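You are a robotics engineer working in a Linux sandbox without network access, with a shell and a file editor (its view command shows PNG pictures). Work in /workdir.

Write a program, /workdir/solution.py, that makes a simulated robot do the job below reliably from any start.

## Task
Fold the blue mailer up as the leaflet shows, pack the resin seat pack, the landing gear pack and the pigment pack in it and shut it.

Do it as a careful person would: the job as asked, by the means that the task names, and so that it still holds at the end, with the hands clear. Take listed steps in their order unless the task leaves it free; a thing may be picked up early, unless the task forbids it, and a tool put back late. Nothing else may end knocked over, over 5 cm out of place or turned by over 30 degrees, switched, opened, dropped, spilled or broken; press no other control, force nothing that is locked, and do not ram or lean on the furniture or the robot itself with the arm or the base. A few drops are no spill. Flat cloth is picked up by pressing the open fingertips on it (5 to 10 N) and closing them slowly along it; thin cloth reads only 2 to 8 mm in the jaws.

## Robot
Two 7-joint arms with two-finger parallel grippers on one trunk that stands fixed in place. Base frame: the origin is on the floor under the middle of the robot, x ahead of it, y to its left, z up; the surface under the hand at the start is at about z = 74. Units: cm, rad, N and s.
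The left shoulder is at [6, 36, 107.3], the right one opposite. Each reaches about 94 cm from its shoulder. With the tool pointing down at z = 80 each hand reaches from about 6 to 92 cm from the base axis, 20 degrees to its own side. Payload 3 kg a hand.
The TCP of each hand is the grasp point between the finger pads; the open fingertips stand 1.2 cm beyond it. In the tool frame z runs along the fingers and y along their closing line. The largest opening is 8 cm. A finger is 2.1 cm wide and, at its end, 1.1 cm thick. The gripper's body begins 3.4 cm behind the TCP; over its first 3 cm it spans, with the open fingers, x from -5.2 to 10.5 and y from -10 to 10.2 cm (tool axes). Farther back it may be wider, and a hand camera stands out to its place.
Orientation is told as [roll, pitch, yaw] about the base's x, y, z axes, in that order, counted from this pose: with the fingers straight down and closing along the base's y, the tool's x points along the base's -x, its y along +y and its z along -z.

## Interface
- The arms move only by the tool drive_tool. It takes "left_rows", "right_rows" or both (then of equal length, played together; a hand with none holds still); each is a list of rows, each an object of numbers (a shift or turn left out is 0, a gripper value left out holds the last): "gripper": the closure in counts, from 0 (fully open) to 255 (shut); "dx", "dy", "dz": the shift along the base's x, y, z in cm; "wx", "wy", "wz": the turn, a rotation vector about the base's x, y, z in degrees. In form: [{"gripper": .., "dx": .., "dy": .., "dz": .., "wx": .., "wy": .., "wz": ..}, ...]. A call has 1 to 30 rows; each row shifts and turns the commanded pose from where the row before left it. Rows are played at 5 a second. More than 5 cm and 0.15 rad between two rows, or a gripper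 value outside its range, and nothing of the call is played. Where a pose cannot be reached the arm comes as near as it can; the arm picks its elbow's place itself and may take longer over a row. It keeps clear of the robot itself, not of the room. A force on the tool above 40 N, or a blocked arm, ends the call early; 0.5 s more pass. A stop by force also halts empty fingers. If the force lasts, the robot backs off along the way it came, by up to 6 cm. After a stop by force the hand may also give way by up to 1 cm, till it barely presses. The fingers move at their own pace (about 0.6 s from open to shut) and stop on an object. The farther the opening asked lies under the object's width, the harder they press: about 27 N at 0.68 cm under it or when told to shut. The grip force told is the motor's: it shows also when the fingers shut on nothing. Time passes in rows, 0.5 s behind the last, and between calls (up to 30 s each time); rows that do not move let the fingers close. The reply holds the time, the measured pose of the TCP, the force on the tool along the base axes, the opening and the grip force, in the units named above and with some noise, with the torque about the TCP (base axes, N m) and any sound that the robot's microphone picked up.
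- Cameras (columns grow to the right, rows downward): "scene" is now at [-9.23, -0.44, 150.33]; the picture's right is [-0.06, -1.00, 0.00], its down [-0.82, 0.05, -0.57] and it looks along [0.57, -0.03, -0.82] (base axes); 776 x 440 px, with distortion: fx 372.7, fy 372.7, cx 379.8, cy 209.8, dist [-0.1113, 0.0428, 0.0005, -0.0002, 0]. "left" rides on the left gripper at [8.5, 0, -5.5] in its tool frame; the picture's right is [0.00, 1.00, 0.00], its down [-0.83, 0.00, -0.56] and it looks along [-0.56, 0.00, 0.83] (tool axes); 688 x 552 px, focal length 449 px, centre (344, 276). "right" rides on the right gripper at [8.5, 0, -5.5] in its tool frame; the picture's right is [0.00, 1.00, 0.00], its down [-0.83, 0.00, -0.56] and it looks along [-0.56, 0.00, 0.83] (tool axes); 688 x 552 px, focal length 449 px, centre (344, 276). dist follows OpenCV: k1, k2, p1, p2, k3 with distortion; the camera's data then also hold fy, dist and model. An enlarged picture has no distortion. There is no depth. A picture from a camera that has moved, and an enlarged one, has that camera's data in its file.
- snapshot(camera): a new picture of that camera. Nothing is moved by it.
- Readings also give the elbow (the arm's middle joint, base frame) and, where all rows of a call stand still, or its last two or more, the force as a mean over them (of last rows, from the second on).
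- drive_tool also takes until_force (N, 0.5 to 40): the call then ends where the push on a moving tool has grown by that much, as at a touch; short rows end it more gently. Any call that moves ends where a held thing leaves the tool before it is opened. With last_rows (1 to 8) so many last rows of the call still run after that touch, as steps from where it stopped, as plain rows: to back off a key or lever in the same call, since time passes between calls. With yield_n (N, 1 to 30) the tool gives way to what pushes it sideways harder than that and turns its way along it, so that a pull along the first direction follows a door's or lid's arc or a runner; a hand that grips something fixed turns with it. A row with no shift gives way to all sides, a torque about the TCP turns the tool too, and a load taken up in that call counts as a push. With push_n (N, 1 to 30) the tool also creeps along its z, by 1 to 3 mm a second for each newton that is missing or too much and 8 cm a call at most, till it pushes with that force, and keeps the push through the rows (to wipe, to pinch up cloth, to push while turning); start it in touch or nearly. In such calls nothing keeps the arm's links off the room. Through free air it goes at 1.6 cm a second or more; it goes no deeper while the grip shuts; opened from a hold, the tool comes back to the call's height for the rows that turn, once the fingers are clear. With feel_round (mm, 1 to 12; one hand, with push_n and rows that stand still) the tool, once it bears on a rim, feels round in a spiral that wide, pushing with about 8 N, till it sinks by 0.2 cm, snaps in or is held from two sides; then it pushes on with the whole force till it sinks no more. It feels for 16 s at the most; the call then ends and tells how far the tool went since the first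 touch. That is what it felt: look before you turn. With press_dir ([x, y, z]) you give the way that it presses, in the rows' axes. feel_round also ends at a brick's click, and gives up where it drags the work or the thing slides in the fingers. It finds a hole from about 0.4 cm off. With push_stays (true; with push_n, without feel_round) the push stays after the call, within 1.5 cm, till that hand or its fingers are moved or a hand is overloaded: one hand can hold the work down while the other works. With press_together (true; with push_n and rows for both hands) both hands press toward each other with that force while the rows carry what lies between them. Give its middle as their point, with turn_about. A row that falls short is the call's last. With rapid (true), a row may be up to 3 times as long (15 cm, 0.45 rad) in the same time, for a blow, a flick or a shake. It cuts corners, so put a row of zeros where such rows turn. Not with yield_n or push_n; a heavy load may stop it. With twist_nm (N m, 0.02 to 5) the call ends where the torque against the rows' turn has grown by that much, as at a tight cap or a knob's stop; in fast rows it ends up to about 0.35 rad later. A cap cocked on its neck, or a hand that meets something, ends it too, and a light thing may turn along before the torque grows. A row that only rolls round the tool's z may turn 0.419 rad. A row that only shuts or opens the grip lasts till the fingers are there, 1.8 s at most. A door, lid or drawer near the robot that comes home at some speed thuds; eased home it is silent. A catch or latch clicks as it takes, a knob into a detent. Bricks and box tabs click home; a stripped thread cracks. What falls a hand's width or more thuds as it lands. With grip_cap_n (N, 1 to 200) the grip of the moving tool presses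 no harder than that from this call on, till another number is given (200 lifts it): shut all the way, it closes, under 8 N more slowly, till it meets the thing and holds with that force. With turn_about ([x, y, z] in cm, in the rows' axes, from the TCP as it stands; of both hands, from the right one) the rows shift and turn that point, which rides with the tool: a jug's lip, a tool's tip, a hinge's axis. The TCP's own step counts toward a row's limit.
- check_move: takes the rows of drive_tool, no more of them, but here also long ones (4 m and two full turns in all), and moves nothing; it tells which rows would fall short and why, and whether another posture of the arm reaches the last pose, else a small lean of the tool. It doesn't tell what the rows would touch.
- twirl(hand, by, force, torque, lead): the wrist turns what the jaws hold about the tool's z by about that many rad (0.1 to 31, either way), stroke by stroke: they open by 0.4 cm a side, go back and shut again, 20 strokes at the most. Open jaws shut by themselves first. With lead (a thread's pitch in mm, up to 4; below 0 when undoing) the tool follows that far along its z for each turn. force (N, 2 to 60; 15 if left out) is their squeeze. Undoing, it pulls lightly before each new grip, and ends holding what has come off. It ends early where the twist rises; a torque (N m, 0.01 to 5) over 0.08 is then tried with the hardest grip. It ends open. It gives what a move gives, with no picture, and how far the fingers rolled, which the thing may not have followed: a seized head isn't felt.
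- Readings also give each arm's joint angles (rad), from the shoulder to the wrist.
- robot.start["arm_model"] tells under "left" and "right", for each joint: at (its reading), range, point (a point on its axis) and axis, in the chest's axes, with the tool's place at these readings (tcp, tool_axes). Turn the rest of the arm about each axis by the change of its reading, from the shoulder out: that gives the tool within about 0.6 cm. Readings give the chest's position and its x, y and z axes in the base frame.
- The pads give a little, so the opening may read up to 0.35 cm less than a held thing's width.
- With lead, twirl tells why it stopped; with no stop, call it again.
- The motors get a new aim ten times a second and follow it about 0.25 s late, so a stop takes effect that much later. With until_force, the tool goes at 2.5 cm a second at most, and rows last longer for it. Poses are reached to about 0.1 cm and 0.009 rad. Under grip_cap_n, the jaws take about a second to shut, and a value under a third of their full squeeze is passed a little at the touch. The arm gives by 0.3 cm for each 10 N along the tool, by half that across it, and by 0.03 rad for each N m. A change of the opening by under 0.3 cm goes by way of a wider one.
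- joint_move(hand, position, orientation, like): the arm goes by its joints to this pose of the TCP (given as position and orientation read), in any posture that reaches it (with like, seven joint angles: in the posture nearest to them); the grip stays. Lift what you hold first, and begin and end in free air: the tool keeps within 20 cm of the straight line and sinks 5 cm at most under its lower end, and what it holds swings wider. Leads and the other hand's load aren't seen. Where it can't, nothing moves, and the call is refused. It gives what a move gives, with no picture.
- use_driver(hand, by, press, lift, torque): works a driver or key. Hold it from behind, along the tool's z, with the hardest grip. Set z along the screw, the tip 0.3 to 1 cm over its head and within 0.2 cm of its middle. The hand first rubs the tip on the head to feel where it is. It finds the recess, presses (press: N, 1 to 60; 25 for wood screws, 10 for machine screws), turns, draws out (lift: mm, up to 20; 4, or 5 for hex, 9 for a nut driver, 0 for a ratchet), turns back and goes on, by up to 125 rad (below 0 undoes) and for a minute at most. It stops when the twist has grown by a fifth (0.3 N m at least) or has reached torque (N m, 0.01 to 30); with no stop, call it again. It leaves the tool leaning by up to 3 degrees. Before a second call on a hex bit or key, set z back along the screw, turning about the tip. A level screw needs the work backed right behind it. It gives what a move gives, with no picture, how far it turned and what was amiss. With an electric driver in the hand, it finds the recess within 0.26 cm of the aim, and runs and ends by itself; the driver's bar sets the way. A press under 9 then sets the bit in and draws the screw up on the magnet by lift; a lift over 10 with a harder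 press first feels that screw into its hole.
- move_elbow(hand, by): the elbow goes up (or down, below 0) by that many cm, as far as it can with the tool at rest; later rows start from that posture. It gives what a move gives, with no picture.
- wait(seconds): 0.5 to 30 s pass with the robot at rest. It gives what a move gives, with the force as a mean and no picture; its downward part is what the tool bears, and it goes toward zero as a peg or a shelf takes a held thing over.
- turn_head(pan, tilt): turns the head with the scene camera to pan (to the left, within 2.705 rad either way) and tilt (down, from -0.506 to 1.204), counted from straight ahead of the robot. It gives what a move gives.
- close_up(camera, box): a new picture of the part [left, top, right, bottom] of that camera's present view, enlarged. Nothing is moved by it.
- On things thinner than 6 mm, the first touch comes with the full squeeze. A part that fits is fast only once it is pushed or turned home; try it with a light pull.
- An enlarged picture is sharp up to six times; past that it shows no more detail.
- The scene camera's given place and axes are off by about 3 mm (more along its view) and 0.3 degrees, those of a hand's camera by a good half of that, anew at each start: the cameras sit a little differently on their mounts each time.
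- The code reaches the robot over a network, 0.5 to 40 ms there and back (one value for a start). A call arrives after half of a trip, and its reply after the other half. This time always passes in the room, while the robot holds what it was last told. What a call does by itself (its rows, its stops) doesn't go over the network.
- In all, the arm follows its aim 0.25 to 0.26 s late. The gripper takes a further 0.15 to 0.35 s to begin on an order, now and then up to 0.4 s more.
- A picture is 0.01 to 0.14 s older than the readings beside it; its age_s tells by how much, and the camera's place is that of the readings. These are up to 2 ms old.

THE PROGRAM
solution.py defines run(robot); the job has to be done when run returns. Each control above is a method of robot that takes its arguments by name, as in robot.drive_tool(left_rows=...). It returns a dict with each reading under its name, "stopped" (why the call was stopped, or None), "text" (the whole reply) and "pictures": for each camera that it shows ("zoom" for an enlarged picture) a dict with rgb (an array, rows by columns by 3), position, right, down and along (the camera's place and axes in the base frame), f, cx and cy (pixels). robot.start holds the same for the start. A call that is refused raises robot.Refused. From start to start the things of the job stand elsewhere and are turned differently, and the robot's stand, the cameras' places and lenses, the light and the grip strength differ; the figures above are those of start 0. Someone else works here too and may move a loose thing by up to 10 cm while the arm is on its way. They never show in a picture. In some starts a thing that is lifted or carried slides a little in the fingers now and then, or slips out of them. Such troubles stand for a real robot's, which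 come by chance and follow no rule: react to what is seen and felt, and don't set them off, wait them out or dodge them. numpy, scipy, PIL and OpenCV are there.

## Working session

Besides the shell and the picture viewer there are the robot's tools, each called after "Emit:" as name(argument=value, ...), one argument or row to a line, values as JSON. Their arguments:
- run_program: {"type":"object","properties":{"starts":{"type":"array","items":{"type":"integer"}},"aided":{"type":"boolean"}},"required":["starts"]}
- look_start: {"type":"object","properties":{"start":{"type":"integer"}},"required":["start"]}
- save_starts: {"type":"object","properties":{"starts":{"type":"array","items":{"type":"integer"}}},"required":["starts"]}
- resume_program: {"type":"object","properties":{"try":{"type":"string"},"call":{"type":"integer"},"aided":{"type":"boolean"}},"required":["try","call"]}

Start 0 reads:
time: 0.0
left_position: [47.84, 19.33, 102.07]
left_orientation: [0.0, 0.0, 0.0]
left_force: [-0.8, 0.7, -0.3]
left_ft_torque: [0.02, 0.0, 0.01]
left_width: 7.99
left_gripper_force: 0.0
left_joint angles: [0.25, -0.229, 0.127, 2.463, 0.037, 0.908, 0.349]
left_elbow: [6.42, 34.73, 139.97]
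right_position: [51.67, -25.4, 101.68]
right_orientation: [0.0, 0.0, 0.0]
right_force: [0.5, -0.6, 0.0]
right_ft_torque: [0.01, 0.03, 0.0]
right_width: 8.01
right_gripper_force: 0.0
right_joint angles: [0.129, -0.168, 0.098, 2.409, 0.021, 0.899, 0.213]
right_elbow: [8.72, -34.77, 139.79]
chest position: [0.0, -0.0, 107.27]
chest axes: [[1.0, 0.0, 0.0], [0.0, 1.0, 0.0], [0.0, 0.0, 1.0]]
head pan, tilt: [-0.061, 0.963]
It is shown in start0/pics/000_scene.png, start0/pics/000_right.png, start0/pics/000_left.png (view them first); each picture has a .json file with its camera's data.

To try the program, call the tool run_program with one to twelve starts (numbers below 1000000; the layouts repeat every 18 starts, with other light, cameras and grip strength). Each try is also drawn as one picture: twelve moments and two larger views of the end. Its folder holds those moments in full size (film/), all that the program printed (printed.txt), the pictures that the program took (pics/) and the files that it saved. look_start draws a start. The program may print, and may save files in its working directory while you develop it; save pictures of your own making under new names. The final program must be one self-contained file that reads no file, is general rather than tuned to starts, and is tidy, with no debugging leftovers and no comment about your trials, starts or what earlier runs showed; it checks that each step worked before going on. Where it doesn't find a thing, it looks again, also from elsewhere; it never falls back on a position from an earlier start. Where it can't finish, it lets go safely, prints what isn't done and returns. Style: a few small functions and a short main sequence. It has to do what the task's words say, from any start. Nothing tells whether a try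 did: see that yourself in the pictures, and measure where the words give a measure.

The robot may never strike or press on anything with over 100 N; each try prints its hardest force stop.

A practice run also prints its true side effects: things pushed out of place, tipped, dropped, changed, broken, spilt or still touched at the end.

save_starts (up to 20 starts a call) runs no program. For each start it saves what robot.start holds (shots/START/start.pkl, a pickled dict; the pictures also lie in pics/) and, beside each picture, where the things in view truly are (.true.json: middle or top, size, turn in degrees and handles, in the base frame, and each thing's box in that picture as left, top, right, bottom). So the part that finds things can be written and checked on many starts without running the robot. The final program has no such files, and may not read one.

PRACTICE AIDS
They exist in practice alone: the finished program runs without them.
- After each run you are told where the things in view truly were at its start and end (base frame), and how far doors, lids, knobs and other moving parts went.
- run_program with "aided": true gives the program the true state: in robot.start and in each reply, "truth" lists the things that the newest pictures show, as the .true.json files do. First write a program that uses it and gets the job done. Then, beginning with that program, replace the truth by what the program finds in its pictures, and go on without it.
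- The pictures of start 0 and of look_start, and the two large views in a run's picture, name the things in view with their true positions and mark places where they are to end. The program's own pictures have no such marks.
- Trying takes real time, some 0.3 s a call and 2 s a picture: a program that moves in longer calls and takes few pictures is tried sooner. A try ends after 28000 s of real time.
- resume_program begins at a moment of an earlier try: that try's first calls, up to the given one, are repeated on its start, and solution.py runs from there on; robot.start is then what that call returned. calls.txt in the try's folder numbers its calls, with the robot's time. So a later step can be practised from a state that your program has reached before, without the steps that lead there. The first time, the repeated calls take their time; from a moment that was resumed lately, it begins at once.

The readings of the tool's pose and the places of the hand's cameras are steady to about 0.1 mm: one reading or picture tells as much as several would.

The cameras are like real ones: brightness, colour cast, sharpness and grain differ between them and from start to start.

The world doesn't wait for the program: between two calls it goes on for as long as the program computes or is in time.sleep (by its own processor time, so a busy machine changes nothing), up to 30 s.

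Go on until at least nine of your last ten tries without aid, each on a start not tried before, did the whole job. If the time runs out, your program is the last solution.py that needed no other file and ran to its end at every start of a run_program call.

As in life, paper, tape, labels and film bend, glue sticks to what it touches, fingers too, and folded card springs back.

```bash
cd /workdir; ls -laR . | head -50; for f in start0/pics/*.json; do echo $f; cat $f; echo; done; nproc; free -g; python3 --version
```

```text
.:
total 16
drwxr-xr-x  4 agent agent 4096 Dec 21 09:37 .
drwxr-xr-x 22 root  root  4096 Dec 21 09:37 ..
drwxr-xr-x  2 agent agent 4096 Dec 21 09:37 pics
drwxr-xr-x  3 agent agent 4096 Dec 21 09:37 start0

./pics:
total 8
drwxr-xr-x 2 agent agent 4096 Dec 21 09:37 .
drwxr-xr-x 4 agent agent 4096 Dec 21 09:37 ..

./start0:
total 12
drwxr-xr-x 3 agent agent 4096 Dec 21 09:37 .
drwxr-xr-x 4 agent agent 4096 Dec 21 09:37 ..
drwxr-xr-x 2 agent agent 4096 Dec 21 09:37 pics

./start0/pics:
total 1280
drwxr-xr-x 2 agent agent   4096 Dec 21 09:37 .
drwxr-xr-x 3 agent agent   4096 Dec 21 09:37 ..
-rw-r--r-- 1 agent agent    191 Jan  1  1970 000_left.json
-rw-r--r-- 1 agent agent 432195 Jan  1  1970 000_left.png
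-rw-r--r-- 1 agent agent    193 Jan  1  1970 000_right.json
-rw-r--r-- 1 agent agent 411293 Jan  1  1970 000_right.png
-rw-r--r-- 1 agent agent    275 Jan  1  1970 000_scene.json
-rw-r--r-- 1 agent agent 442283 Jan  1  1970 000_scene.png
start0/pics/000_left.json
{"position": [39.41, 19.38, 107.52], "right": [0.0, 1.0, -0.0002], "down": [0.8277, 0.0001, 0.5612], "along": [0.5612, -0.0002, -0.8277], "f": 448.7, "cx": 344.0, "cy": 276.0, "age_s": 0.052}
start0/pics/000_right.json
{"position": [43.25, -25.39, 107.17], "right": [-0.001, 1.0, -0.0003], "down": [0.8275, 0.001, 0.5615], "along": [0.5615, 0.0003, -0.8275], "f": 448.7, "cx": 344.0, "cy": 276.0, "age_s": 0.034}
start0/pics/000_scene.json
{"position": [-9.23, -0.44, 150.33], "right": [-0.0612, -0.9981, 0.0], "down": [-0.8201, 0.0503, -0.5701], "along": [0.569, -0.0349, -0.8216], "f": 372.7, "cx": 379.8, "cy": 209.8, "fy": 372.7, "dist": [-0.1113, 0.0428, 0.0005, -0.0002, 0], "model": "radial", "age_s": 0.038}
2
               total        used        free      shared  buff/cache   available
Mem:               3           0           3           0           0           3
Swap:              0           0           0
Python 3.13.15
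```

View /workdir/start0/pics/000_scene.png

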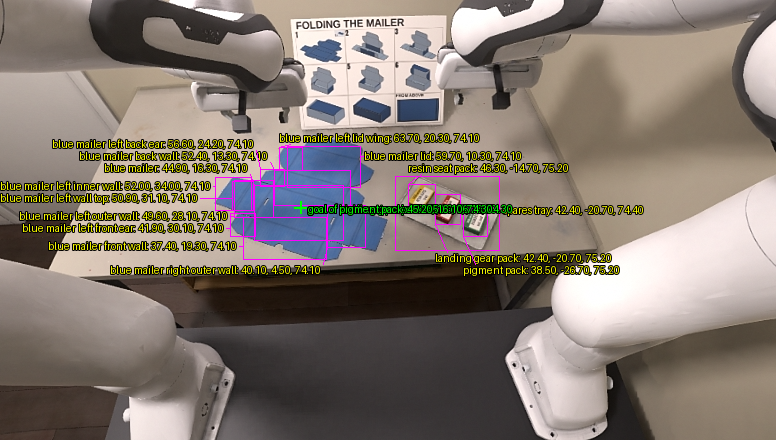

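View /workdir/start0/pics/000_right.png

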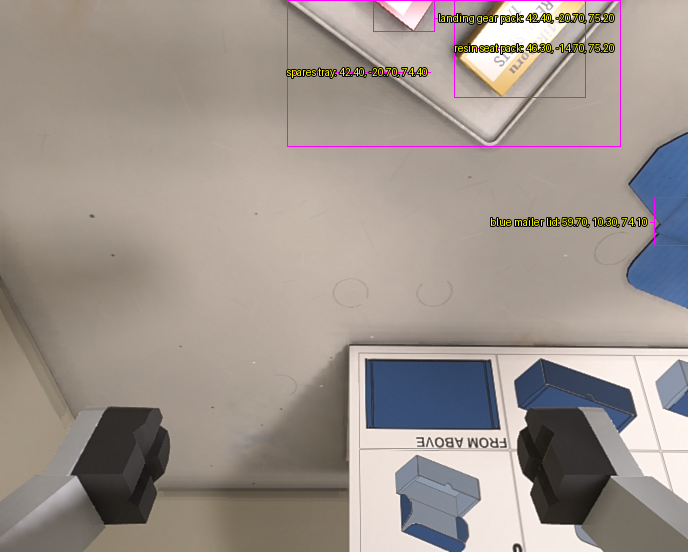

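View /workdir/start0/pics/000_left.png

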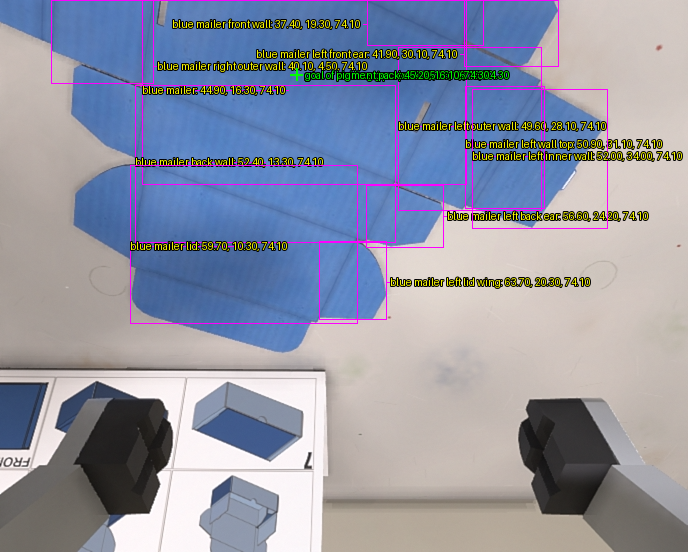

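Emit:
save_starts(
  starts=[0,1,2,3,4,5,6,7,8,9,10,11,12,13,14,15,16,17],
)

```text
shots/0: start.pkl, pics/000_scene.true.json, pics/000_right.true.json, pics/000_left.true.json
shots/1: start.pkl, pics/000_scene.true.json, pics/000_right.true.json, pics/000_left.true.json
shots/2: start.pkl, pics/000_scene.true.json, pics/000_right.true.json, pics/000_left.true.json
shots/3: start.pkl, pics/000_scene.true.json, pics/000_right.true.json, pics/000_left.true.json
shots/4: start.pkl, pics/000_scene.true.json, pics/000_right.true.json, pics/000_left.true.json
shots/5: start.pkl, pics/000_scene.true.json, pics/000_right.true.json, pics/000_left.true.json
shots/6: start.pkl, pics/000_scene.true.json, pics/000_right.true.json, pics/000_left.true.json
shots/7: start.pkl, pics/000_scene.true.json, pics/000_right.true.json, pics/000_left.true.json
shots/8: start.pkl, pics/000_scene.true.json, pics/000_right.true.json, pics/000_left.true.json
shots/9: start.pkl, pics/000_scene.true.json, pics/000_right.true.json, pics/000_left.true.json
shots/10: start.pkl, pics/000_scene.true.json, pics/000_right.true.json, pics/000_left.true.json
shots/11: start.pkl, pics/000_scene.true.json, pics/000_right.true.json, pics/000_left.true.json
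shots/12: start.pkl, pics/000_scene.true.json, pics/000_right.true.json, pics/000_left.true.json
shots/13: start.pkl, pics/000_scene.true.json, pics/000_right.true.json, pics/000_left.true.json
shots/14: start.pkl, pics/000_scene.true.json, pics/000_right.true.json, pics/000_left.true.json
shots/15: start.pkl, pics/000_scene.true.json, pics/000_right.true.json, pics/000_left.true.json
shots/16: start.pkl, pics/000_scene.true.json, pics/000_right.true.json, pics/000_left.true.json
shots/17: start.pkl, pics/000_scene.true.json, pics/000_right.true.json, pics/000_left.true.json
```

```bash
cd /workdir; cat > solution.py <<'EOF'
import numpy as np
from PIL import Image
def run(robot):
    print(robot.start.keys())
    print(robot.start["arm_model"])
    print(robot.start.get("truth"))
    print(robot.start["text"])
    r = robot.close_up(camera="scene", box=[285,10,455,135])
    print(r["text"])
    r = robot.close_up(camera="scene", box=[290,25,370,75])
    r = robot.close_up(camera="scene", box=[370,25,450,75])
    r = robot.close_up(camera="scene", box=[290,55,370,105])
    r = robot.close_up(camera="scene", box=[370,55,450,105])
    r = robot.close_up(camera="scene", box=[200,130,400,270])
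    r = robot.close_up(camera="scene", box=[380,160,520,260])
EOF
```

```text
(no output)
```

Emit:
run_program(
  starts=[0],
  aided=true,
)

```text
start 0: the program ran to its end; ended at 0 s after 7 calls; force stops 0; side effects: none; picture: runs/002_start0/film.png
truly, at the start (base frame, cm): blue mailer middle [44.9, 16.3, 74.1], turned -112.0 degrees; resin seat pack middle [46.3, -14.7, 75.2], turned -36.0 degrees; blue mailer inside top [45.2, 16.1, 74.3], turned -112.0 degrees; landing gear pack middle [42.4, -20.7, 75.2], turned -33.0 degrees; pigment pack middle [38.5, -26.7, 75.2], turned -30.0 degrees; blue mailer back wall middle [52.4, 13.3, 74.1], turned to -0.0 degrees (shut 90.0, open 0.0); blue mailer left outer wall middle [49.6, 28.1, 74.1], turned to -0.0 degrees (shut 90.0, open 0.0); spares tray middle [42.4, -20.7, 74.4], turned -33.0 degrees; blue mailer left back ear middle [56.6, 24.2, 74.1], turned to 0.0 degrees (shut 90.0, open 0.0); blue mailer front wall middle [37.4, 19.3, 74.1], turned to 0.0 degrees (shut 90.0, open 0.0); blue mailer left wall top middle [50.9, 31.1, 74.1], turned to -0.0 degrees (shut 90.0, open 0.0); blue mailer left front ear middle [41.9, 30.1, 74.1], turned to -0.0 degrees (shut 90.0, open 0.0); blue mailer lid middle [59.7, 10.3, 74.1], turned to -0.0 degrees (shut 90.0, open 0.0); blue mailer left inner wall middle [52.0, 34.0, 74.1], turned to -0.0 degrees (shut 90.0, open 0.0); blue mailer left lid wing middle [63.7, 20.3, 74.1], turned to 0.0 degrees (shut 90.0, open 0.0); blue mailer right outer wall middle [40.1, 4.5, 74.1], turned to -0.0 degrees (shut 90.0, open 0.0)
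truly, at the end (base frame, cm): blue mailer middle [44.9, 16.3, 74.1], turned -112.0 degrees; resin seat pack middle [46.3, -14.7, 75.2], turned -36.0 degrees; blue mailer inside top [45.2, 16.1, 74.3], turned -112.0 degrees; landing gear pack middle [42.4, -20.7, 75.2], turned -33.0 degrees; pigment pack middle [38.5, -26.7, 75.2], turned -30.0 degrees; blue mailer back wall middle [52.4, 13.3, 74.1], turned to -0.0 degrees (shut 90.0, open 0.0); blue mailer left outer wall middle [49.6, 28.1, 74.1], turned to -0.0 degrees (shut 90.0, open 0.0); spares tray middle [42.4, -20.7, 74.4], turned -33.0 degrees; blue mailer left back ear middle [56.6, 24.2, 74.1], turned to 0.0 degrees (shut 90.0, open 0.0); blue mailer front wall middle [37.4, 19.3, 74.1], turned to 0.0 degrees (shut 90.0, open 0.0); blue mailer left wall top middle [50.9, 31.1, 74.1], turned to -0.0 degrees (shut 90.0, open 0.0); blue mailer left front ear middle [41.9, 30.1, 74.1], turned to -0.0 degrees (shut 90.0, open 0.0); blue mailer lid middle [59.7, 10.3, 74.1], turned to -0.0 degrees (shut 90.0, open 0.0); blue mailer left inner wall middle [52.0, 34.0, 74.1], turned to -0.0 degrees (shut 90.0, open 0.0); blue mailer left lid wing middle [63.7, 20.3, 74.1], turned to 0.0 degrees (shut 90.0, open 0.0); blue mailer right outer wall middle [40.1, 4.5, 74.1], turned to -0.0 degrees (shut 90.0, open 0.0)
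truly, parts that move: blue mailer back wall turns from 90 (shut) to 0 (open) degrees: -0 at the start, -0 to -0 on the way, -0 at the end; blue mailer left outer wall turns from 90 (shut) to 0 (open) degrees: -0 at the start, -0 to -0 on the way, -0 at the end; blue mailer left back ear turns from 90 (shut) to 0 (open) degrees: 0 at the start, 0 to 0 on the way, 0 at the end; blue mailer front wall turns from 90 (shut) to 0 (open) degrees: 0 at the start, 0 to 0 on the way, 0 at the end; blue mailer left wall top turns from 90 (shut) to 0 (open) degrees: -0 at the start, -0 to -0 on the way, -0 at the end; blue mailer left front ear turns from 90 (shut) to 0 (open) degrees: -0 at the start, -0 to -0 on the way, -0 at the end; blue mailer lid turns from 90 (shut) to 0 (open) degrees: -0 at the start, -0 to -0 on the way, -0 at the end; blue mailer left inner wall turns from 90 (shut) to 0 (open) degrees: -0 at the start, -0 to -0 on the way, -0 at the end
t_open': [90.0, 0.0]}, {'name': 'spares tray', 'centre': [42.4, -20.7, 74.4], 'size': [13.0, 23.0, 0.8], 'yaw': -33.0, 'tilt': 0, 'foot_top_z': [74.0, 74.8]}, {'name': 'blue mailer left back ear', 'centre': [56.6, 24.2, 74.1], 'handles': [[56.9, 25.9, 74.1]], 'moves': 'turns', 'axis': [0.93, -0.37, 0.0], 'pivot': [56.0, 22.0, 74.1], 'now': 0.0, 'shut_open': [90.0, 0.0]}, {'name': 'blue mailer front wall', 'centre': [37.4, 19.3, 74.1], 'moves': 'turns', 'axis': [0.37, 0.93, 0.0], 'pivot': [40.1, 18.2, 74.1], 'now': 0.0, 'shut_open': [90.0, 0.0]}, {'name': 'blue mailer left wall top', 'centre': [50.9, 31.1, 74.1], 'moves': 'turns', 'axis': [0.93, -0.37, 0.0], 'pivot': [50.7, 30.8, 74.1], 'now': -0.0, 'shut_open': [90.0, 0.0]}, {'name': 'blue mailer left front ear', 'centre': [41.9, 30.1, 74.1], 'handles': [[42.9, 31.6, 74.1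]], 'moves': 'turns', 'axis': [0.93, -0.37, 0.0], 'pivot': [40.9, 28.1, 74.1], 'now': -0.0, 'shut_open': [90.0, 0.0]}, {'name': 'blue mailer lid', 'centre': [59.7, 10.3, 74.1], 'moves': 'turns', 'axis': [-0.37, -0.93, 0.0], 'pivot': [55.0, 12.2, 74.1], 'now': -0.0, 'shut_open': [90.0, 0.0]}, {'name': 'blue mailer left inner wall', 'centre': [52.0, 34.0, 74.1], 'handles': [[52.8, 36.0, 74.1]], 'moves': 'turns', 'axis': [0.93, -0.37, 0.0], 'pivot': [51.0, 31.4, 74.1], 'now': -0.0, 'shut_open': [90.0, 0.0]}, {'name': 'blue mailer left lid wing', 'centre': [63.7, 20.3, 74.1], 'handles': [[65.4, 21.8, 74.1]], 'moves': 'turns', 'axis': [0.93, -0.37, 0.0], 'pivot': [62.8, 18.4, 74.1], 'now': 0.0, 'shut_open': [90.0, 0.0]}, {'name': 'blue mailer right outer wall', 'centre': [40.1, 4.5, 74.1], 'moves': 'turns', 'axis': [-0.93, 0.37, 0.0], 'pivot': [41.2, 7.2, 74.1], 'now': -0.0, 'shut_open': [90.0, 0.0]}]
time: 0.0
left_position: [47.84, 19.33, 102.07]
left_orientation: [0.0, 0.0, 0.0]
left_force: [-0.8, 0.7, -0.3]
left_ft_torque: [0.02, 0.0, 0.01]
left_width: 7.99
left_gripper_force: 0.0
left_joint angles: [0.25, -0.229, 0.127, 2.463, 0.037, 0.908, 0.349]
left_elbow: [6.42, 34.73, 139.97]
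right_position: [51.67, -25.4, 101.68]
right_orientation: [0.0, 0.0, 0.0]
right_force: [0.5, -0.6, 0.0]
right_ft_torque: [0.01, 0.03, 0.0]
right_width: 8.01
right_gripper_force: 0.0
right_joint angles: [0.129, -0.168, 0.098, 2.409, 0.021, 0.899, 0.213]
right_elbow: [8.72, -34.77, 139.79]
chest position: [0.0, -0.0, 107.27]
chest axes: [[1.0, 0.0, 0.0], [0.0, 1.0, 0.0], [0.0, 0.0, 1.0]]
head pan, tilt: [-0.061, 0.963]
3.35 times; it has an f, cx and cy of its own
```

```bash
cd /workdir; ls -R runs | head -60; cat runs/002_start0/printed.txt | head -c 9000; echo; cat runs/002_start0/calls.txt; ls -R shots/0
```

```text
runs:
002_start0

runs/002_start0:
calls.txt
film
film.png
pics
printed.txt
solution.py

runs/002_start0/film:
00_0s.png
01_0s.png
02_0s.png
03_0s.png
04_0s.png
05_0s.png
06_0s.png
07_0s.png
08_0s.png
09_0s.png
10_0s.png
11_0s.png

runs/002_start0/pics:
000_left.json
000_left.png
000_right.json
000_right.png
000_scene.json
000_scene.png
001_zoom.json
001_zoom.png
002_zoom.json
002_zoom.png
003_zoom.json
003_zoom.png
004_zoom.json
004_zoom.png
005_zoom.json
005_zoom.png
006_zoom.json
006_zoom.png
007_zoom.json
007_zoom.png
dict_keys(['stopped', 'text', 'time', 'left_position', 'left_orientation', 'left_force', 'left_ft_torque', 'left_width', 'left_gripper_force', 'left_joint angles', 'left_elbow', 'right_position', 'right_orientation', 'right_force', 'right_ft_torque', 'right_width', 'right_gripper_force', 'right_joint angles', 'right_elbow', 'chest position', 'chest axes', 'head pan, tilt', 'truth', 'pictures', 'arm_model'])
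{'left': {'at': [0.24923, -0.22951, 0.12723, 2.46231, 0.03665, 0.9074, 0.34976], 'range': [[-2.86234, 2.86234], [-1.72788, 1.72788], [-2.86234, 2.86234], [0.10472, 3.03687], [-2.86234, 2.86234], [-0.57596, 3.12414], [-3.64774, 2.07694]], 'point': [[6.0, 36.0, 0.0], [6.0, 36.0, 0.0], [-0.96, 37.77, 30.77], [6.5, 34.79, 32.63], [39.58, 22.38, 15.48], [39.58, 22.38, 15.48], [47.84, 19.36, 4.77]], 'axis': [[0.0, 0.0, -1.0], [0.2467, 0.9691, 0.0], [0.2204, -0.0561, -0.9738], [0.3644, 0.9308, 0.0288], [-0.7399, 0.2705, 0.6159], [0.3434, 0.9392, 0.0], [0.0002, 0.0, 1.0]], 'slides': [False, False, False, False, False, False, False], 'tcp': [47.84, 19.36, -5.23], 'tool_axes': [[-1.0, 0.0007, 0.0002], [0.0007, 1.0, 0.0], [-0.0002, 0.0, -1.0]]}, 'right': {'at': [0.12881, -0.16685, 0.09774, 2.40855, 0.02077, 0.89919, 0.21223], 'range': [[-2.86234, 2.86234], [-1.72788, 1.72788], [-2.86234, 2.86234], [0.10472, 3.03687], [-2.86234, 2.86234], [-0.57596, 3.12414], [-3.64774, 2.07694]], 'point': [[6.0, -36.0, 0.0], [6.0, -36.0, 0.0], [0.8, -36.67, 31.16], [8.72, -34.84, 32.52], [43.09, -27.25, 15.08], [43.09, -27.25, 15.08], [51.69, -25.4, 4.38]], 'axis': [[0.0, 0.0, 1.0], [-0.1284, 0.9917, 0.0], [-0.1647, -0.0213, 0.9861], [-0.2233, 0.9746, -0.0162], [0.7652, 0.1649, -0.6223], [-0.2107, 0.9776, 0.0001], [0.0, 0.0001, -1.0]], 'slides': [False, False, False, False, False, False, False], 'tcp': [51.69, -25.4, -5.62], 'tool_axes': [[-1.0, -0.0001, 0.0], [-0.0001, 1.0, 0.0001], [0.0, 0.0001, -1.0]]}}
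[{'name': 'blue mailer', 'centre': [44.9, 16.3, 74.1], 'size': [19.6, 10.3, 0.3], 'yaw': -112.0, 'tilt': 0, 'foot_top_z': [74.0, 74.3]}, {'name': 'resin seat pack', 'centre': [46.3, -14.7, 75.2], 'size': [6.6, 4.0, 1.6], 'yaw': -36.0, 'tilt': 0, 'foot_top_z': [74.4, 76.0]}, {'name': 'blue mailer inside', 'top': [45.2, 16.1, 74.3], 'size': [15.2, 7.6], 'yaw': -112.0}, {'name': 'landing gear pack', 'centre': [42.4, -20.7, 75.2], 'size': [7.2, 3.6, 1.6], 'yaw': -33.0, 'tilt': 0, 'foot_top_z': [74.4, 76.0]}, {'name': 'pigment pack', 'centre': [38.5, -26.7, 75.2], 'size': [6.0, 4.2, 1.6], 'yaw': -30.0, 'tilt': 0, 'foot_top_z': [74.4, 76.0]}, {'name': 'blue mailer back wall', 'centre': [52.4, 13.3, 74.1], 'moves': 'turns', 'axis': [-0.37, -0.93, 0.0], 'pivot': [49.6, 14.4, 74.1], 'now': -0.0, 'shut_open': [90.0, 0.0]}, {'name': 'blue mailer left outer wall', 'centre': [49.6, 28.1, 74.1], 'moves': 'turns', 'axis': [0.93, -0.37, 0.0], 'pivot': [48.6, 25.4, 74.1], 'now': -0.0, 'shut_open': [90.0, 0.0]}, {'name': 'spares tray', 'centre': [42.4, -20.7, 74.4], 'size': [13.0, 23.0, 0.8], 'yaw': -33.0, 'tilt': 0, 'foot_top_z': [74.0, 74.8]}, {'name': 'blue mailer left back ear', 'centre': [56.6, 24.2, 74.1], 'handles': [[56.9, 25.9, 74.1]], 'moves': 'turns', 'axis': [0.93, -0.37, 0.0], 'pivot': [56.0, 22.0, 74.1], 'now': 0.0, 'shut_open': [90.0, 0.0]}, {'name': 'blue mailer front wall', 'centre': [37.4, 19.3, 74.1], 'moves': 'turns', 'axis': [0.37, 0.93, 0.0], 'pivot': [40.1, 18.2, 74.1], 'now': 0.0, 'shut_open': [90.0, 0.0]}, {'name': 'blue mailer left wall top', 'centre': [50.9, 31.1, 74.1], 'moves': 'turns', 'axis': [0.93, -0.37, 0.0], 'pivot': [50.7, 30.8, 74.1], 'now': -0.0, 'shut_open': [90.0, 0.0]}, {'name': 'blue mailer left front ear', 'centre': [41.9, 30.1, 74.1], 'handles':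 [[42.9, 31.6, 74.1]], 'moves': 'turns', 'axis': [0.93, -0.37, 0.0], 'pivot': [40.9, 28.1, 74.1], 'now': -0.0, 'shut_open': [90.0, 0.0]}, {'name': 'blue mailer lid', 'centre': [59.7, 10.3, 74.1], 'moves': 'turns', 'axis': [-0.37, -0.93, 0.0], 'pivot': [55.0, 12.2, 74.1], 'now': -0.0, 'shut_open': [90.0, 0.0]}, {'name': 'blue mailer left inner wall', 'centre': [52.0, 34.0, 74.1], 'handles': [[52.8, 36.0, 74.1]], 'moves': 'turns', 'axis': [0.93, -0.37, 0.0], 'pivot': [51.0, 31.4, 74.1], 'now': -0.0, 'shut_open': [90.0, 0.0]}, {'name': 'blue mailer left lid wing', 'centre': [63.7, 20.3, 74.1], 'handles': [[65.4, 21.8, 74.1]], 'moves': 'turns', 'axis': [0.93, -0.37, 0.0], 'pivot': [62.8, 18.4, 74.1], 'now': 0.0, 'shut_open': [90.0, 0.0]}, {'name': 'blue mailer right outer wall', 'centre': [40.1, 4.5, 74.1], 'moves': 'turns', 'axis': [-0.93, 0.37, 0.0], 'pivot': [41.2, 7.2, 74.1], 'now': -0.0, 'shut_open': [90.0, 0.0]}]
time: 0.0
left_position: [47.84, 19.33, 102.07]
left_orientation: [0.0, 0.0, 0.0]
left_force: [-0.8, 0.7, -0.3]
left_ft_torque: [0.02, 0.0, 0.01]
left_width: 7.99
left_gripper_force: 0.0
left_joint angles: [0.25, -0.229, 0.127, 2.463, 0.037, 0.908, 0.349]
left_elbow: [6.42, 34.73, 139.97]
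right_position: [51.67, -25.4, 101.68]
right_orientation: [0.0, 0.0, 0.0]
right_force: [0.5, -0.6, 0.0]
right_ft_torque: [0.01, 0.03, 0.0]
right_width: 8.01
right_gripper_force: 0.0
right_joint angles: [0.129, -0.168, 0.098, 2.409, 0.021, 0.899, 0.213]
right_elbow: [8.72, -34.77, 139.79]
chest position: [0.0, -0.0, 107.27]
chest axes: [[1.0, 0.0, 0.0], [0.0, 1.0, 0.0], [0.0, 0.0, 1.0]]
head pan, tilt: [-0.061, 0.963]
3.35 times; it has an f, cx and cy of its own

1 0.1 s close_up
2 0.1 s close_up
3 0.2 s close_up
4 0.2 s close_up
5 0.2 s close_up
6 0.2 s close_up
7 0.2 s close_up
shots/0:
pics
start.pkl

shots/0/pics:
000_left.json
000_left.png
000_left.true.json
000_right.json
000_right.png
000_right.true.json
000_scene.json
000_scene.png
000_scene.true.json
```

View /workdir/runs/002_start0/pics/001_zoom.png

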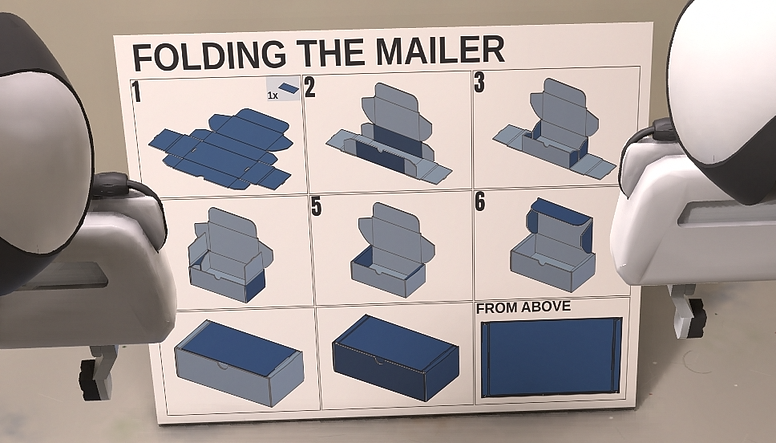

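View /workdir/runs/002_start0/pics/006_zoom.png

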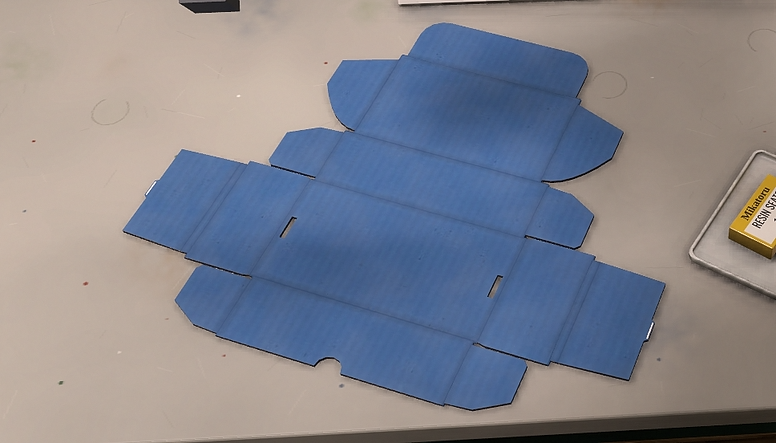

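View /workdir/runs/002_start0/pics/007_zoom.png

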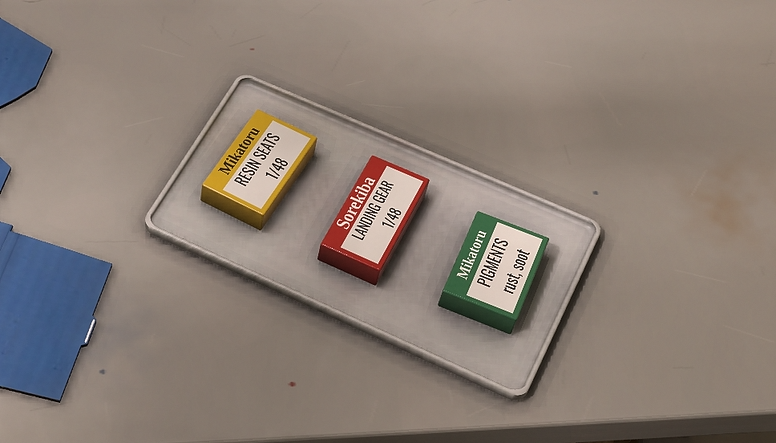

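```bash
cd /workdir; cat > sheet.py <<'EOF'
import sys, numpy as np
from PIL import Image, ImageDraw
def sheet(files, out, cols=3, w=None, crop=None, labels=None):
    ims=[Image.open(f).convert('RGB') for f in files]
    if crop: ims=[i.crop(crop) for i in ims]
    if w: ims=[i.resize((w,int(i.height*w/i.width)),Image.LANCZOS) for i in ims]
    W=max(i.width for i in ims);H=max(i.height for i in ims)
    rows=(len(ims)+cols-1)//cols
    s=Image.new('RGB',(W*cols,H*rows))
    d=ImageDraw.Draw(s)
    for k,i in enumerate(ims):
        s.paste(i,((k%cols)*W,(k//cols)*H))
        d.text(((k%cols)*W+3,(k//cols)*H+3),labels[k] if labels else files[k].split('/')[-1],fill=(255,255,0))
    s.save(out)
if __name__=='__main__':
    sheet(sys.argv[4:],sys.argv[1],int(sys.argv[2]),int(sys.argv[3]) or None)
EOF
python3 -c "
from sheet import sheet
sheet([f'shots/{i}/pics/000_scene.png' for i in range(18)],'pics/all.png',3,560,crop=(100,0,680,330),labels=[str(i) for i in range(18)])
import json
for i in range(18):
    T={}
    for c in ['scene','left','right']:
        d=json.load(open(f'shots/{i}/pics/000_{c}.true.json'))
        if isinstance(d,dict): d=d.get('things',d)
        for t in d: T[t['name']]=t
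    print(i,[(n,t.get('centre'),t.get('size'),t.get('yaw')) for n,t in T.items() if 'size' in t and 'inside' not in n])
"
```

```text
0 [('blue mailer', [44.9, 16.3, 74.1], [19.6, 10.3, 0.3], -112.0), ('resin seat pack', [46.3, -14.7, 75.2], [6.6, 4.0, 1.6], -36.0), ('landing gear pack', [42.4, -20.7, 75.2], [7.2, 3.6, 1.6], -33.0), ('pigment pack', [38.5, -26.7, 75.2], [6.0, 4.2, 1.6], -30.0), ('spares tray', [42.4, -20.7, 74.4], [13.0, 23.0, 0.8], -33.0)]
1 [('blue mailer', [59.6, 5.2, 74.1], [19.6, 10.3, 0.3], -106.0), ('resin seat pack', [65.7, -21.7, 75.2], [6.6, 4.0, 1.6], -1.0), ('landing gear pack', [66.0, -28.9, 75.2], [7.2, 3.6, 1.6], 2.0), ('pigment pack', [66.2, -36.1, 75.2], [6.0, 4.2, 1.6], 5.0), ('spares tray', [66.0, -28.9, 74.4], [13.0, 23.0, 0.8], 2.0)]
2 [('blue mailer', [57.6, 18.6, 74.1], [19.6, 10.3, 0.3], -60.0), ('resin seat pack', [73.2, -10.0, 75.2], [6.6, 4.0, 1.6], -25.0), ('landing gear pack', [70.5, -16.7, 75.2], [7.2, 3.6, 1.6], -22.0), ('pigment pack', [67.9, -23.3, 75.2], [6.0, 4.2, 1.6], -19.0), ('spares tray', [70.5, -16.7, 74.4], [13.0, 23.0, 0.8], -22.0)]
3 [('blue mailer', [40.3, 23.2, 74.1], [19.6, 10.3, 0.3], -101.0), ('resin seat pack', [43.9, -17.6, 75.2], [6.6, 4.0, 1.6], 12.0), ('landing gear pack', [45.8, -24.6, 75.2], [7.2, 3.6, 1.6], 15.0), ('pigment pack', [47.6, -31.6, 75.2], [6.0, 4.2, 1.6], 18.0), ('spares tray', [45.8, -24.6, 74.4], [13.0, 23.0, 0.8], 15.0)]
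4 [('blue mailer', [63.5, 23.1, 74.1], [19.6, 10.3, 0.3], -115.0), ('resin seat pack', [75.0, -15.7, 75.2], [6.6, 4.0, 1.6], -21.0), ('landing gear pack', [72.8, -22.6, 75.2], [7.2, 3.6, 1.6], -18.0), ('pigment pack', [70.5, -29.4, 75.2], [6.0, 4.2, 1.6], -15.0), ('spares tray', [72.8, -22.6, 74.4], [13.0, 23.0, 0.8], -18.0)]
5 [('blue mailer', [61.9, 19.2, 74.1], [19.6, 10.3, 0.3], -67.0), ('resin seat pack', [73.8, -9.4, 75.2], [6.6, 4.0, 1.6], -2.0), ('landing gear pack', [73.9, -16.6, 75.2], [7.2, 3.6, 1.6], 1.0), ('pigment pack', [73.9, -23.8, 75.2], [6.0, 4.2, 1.6], 4.0), ('spares tray', [73.9, -16.6, 74.4], [13.0, 23.0, 0.8], 1.0)]
6 [('blue mailer', [53.0, 13.5, 74.1], [19.6, 10.3, 0.3], -98.0), ('resin seat pack', [50.9, -25.8, 75.2], [6.6, 4.0, 1.6], 133.0), ('landing gear pack', [55.9, -20.6, 75.2], [7.2, 3.6, 1.6], 136.0), ('pigment pack', [60.9, -15.4, 75.2], [6.0, 4.2, 1.6], 139.0)]
7 [('blue mailer', [54.1, 9.5, 74.1], [19.6, 10.3, 0.3], -32.0), ('resin seat pack', [49.3, -18.5, 75.2], [6.6, 4.0, 1.6], 43.0), ('landing gear pack', [54.4, -23.5, 75.2], [7.2, 3.6, 1.6], 46.0), ('pigment pack', [59.6, -28.6, 75.2], [6.0, 4.2, 1.6], 49.0)]
8 [('blue mailer', [61.4, 19.6, 74.1], [19.6, 10.3, 0.3], -102.0), ('resin seat pack', [60.3, -16.3, 75.2], [6.6, 4.0, 1.6], 57.0), ('landing gear pack', [66.6, -19.9, 75.2], [7.2, 3.6, 1.6], 60.0), ('pigment pack', [72.8, -23.6, 75.2], [6.0, 4.2, 1.6], 63.0)]
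9 [('blue mailer', [60.5, 18.5, 74.1], [19.6, 10.3, 0.3], -117.0), ('resin seat pack', [52.2, -32.2, 75.2], [6.6, 4.0, 1.6], 144.0), ('landing gear pack', [56.1, -26.2, 75.2], [7.2, 3.6, 1.6], 147.0), ('pigment pack', [60.0, -20.1, 75.2], [6.0, 4.2, 1.6], 150.0), ('spares tray', [56.1, -26.2, 74.4], [13.0, 23.0, 0.8], 147.0)]
10 [('blue mailer', [53.7, 10.1, 74.1], [19.6, 10.3, 0.3], -76.0), ('resin seat pack', [72.4, -33.8, 75.2], [6.6, 4.0, 1.6], -159.0), ('landing gear pack', [69.5, -27.3, 75.2], [7.2, 3.6, 1.6], -156.0), ('pigment pack', [66.5, -20.7, 75.2], [6.0, 4.2, 1.6], -153.0)]
11 [('blue mailer', [62.0, 11.0, 74.1], [19.6, 10.3, 0.3], -70.0), ('resin seat pack', [57.0, -34.4, 75.2], [6.6, 4.0, 1.6], 116.0), ('landing gear pack', [63.2, -30.9, 75.2], [7.2, 3.6, 1.6], 119.0), ('pigment pack', [69.5, -27.3, 75.2], [6.0, 4.2, 1.6], 122.0), ('spares tray', [63.2, -30.9, 74.4], [13.0, 23.0, 0.8], 119.0)]
12 [('blue mailer', [48.0, 9.7, 74.1], [19.6, 10.3, 0.3], -61.0), ('resin seat pack', [45.6, -30.0, 75.2], [6.6, 4.0, 1.6], 118.0), ('landing gear pack', [51.8, -26.2, 75.2], [7.2, 3.6, 1.6], 121.0), ('pigment pack', [58.0, -22.5, 75.2], [6.0, 4.2, 1.6], 124.0)]
13 [('blue mailer', [53.3, 16.5, 74.1], [19.6, 10.3, 0.3], -83.0), ('resin seat pack', [51.8, -32.4, 75.2], [6.6, 4.0, 1.6], 169.0), ('landing gear pack', [52.7, -25.3, 75.2], [7.2, 3.6, 1.6], 172.0), ('pigment pack', [53.7, -18.2, 75.2], [6.0, 4.2, 1.6], 175.0), ('spares tray', [52.7, -25.3, 74.4], [13.0, 23.0, 0.8], 172.0)]
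14 [('blue mailer', [55.0, 15.7, 74.1], [19.6, 10.3, 0.3], -54.0), ('resin seat pack', [53.3, -33.9, 75.2], [6.6, 4.0, 1.6], 155.0), ('landing gear pack', [56.0, -27.3, 75.2], [7.2, 3.6, 1.6], 158.0), ('pigment pack', [58.7, -20.6, 75.2], [6.0, 4.2, 1.6], 161.0), ('spares tray', [56.0, -27.3, 74.4], [13.0, 23.0, 0.8], 158.0)]
15 [('blue mailer', [62.5, 12.3, 74.1], [19.6, 10.3, 0.3], -87.0), ('resin seat pack', [56.3, -24.8, 75.2], [6.6, 4.0, 1.6], 94.0), ('landing gear pack', [63.5, -23.9, 75.2], [7.2, 3.6, 1.6], 97.0), ('pigment pack', [70.6, -23.0, 75.2], [6.0, 4.2, 1.6], 100.0), ('spares tray', [63.5, -23.9, 74.4], [13.0, 23.0, 0.8], 97.0)]
16 [('blue mailer', [64.8, 13.0, 74.1], [19.6, 10.3, 0.3], -53.0), ('resin seat pack', [60.7, -15.0, 75.2], [6.6, 4.0, 1.6], 65.0), ('landing gear pack', [67.3, -17.7, 75.2], [7.2, 3.6, 1.6], 68.0), ('pigment pack', [74.0, -20.4, 75.2], [6.0, 4.2, 1.6], 71.0), ('spares tray', [67.3, -17.7, 74.4], [13.0, 23.0, 0.8], 68.0)]
17 [('blue mailer', [59.2, 12.8, 74.1], [19.6, 10.3, 0.3], -61.0), ('resin seat pack', [59.9, -29.9, 75.2], [6.6, 4.0, 1.6], 139.0), ('landing gear pack', [64.3, -24.3, 75.2], [7.2, 3.6, 1.6], 142.0), ('pigment pack', [68.8, -18.6, 75.2], [6.0, 4.2, 1.6], 145.0), ('spares tray', [64.3, -24.3, 74.4], [13.0, 23.0, 0.8], 142.0)]
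```

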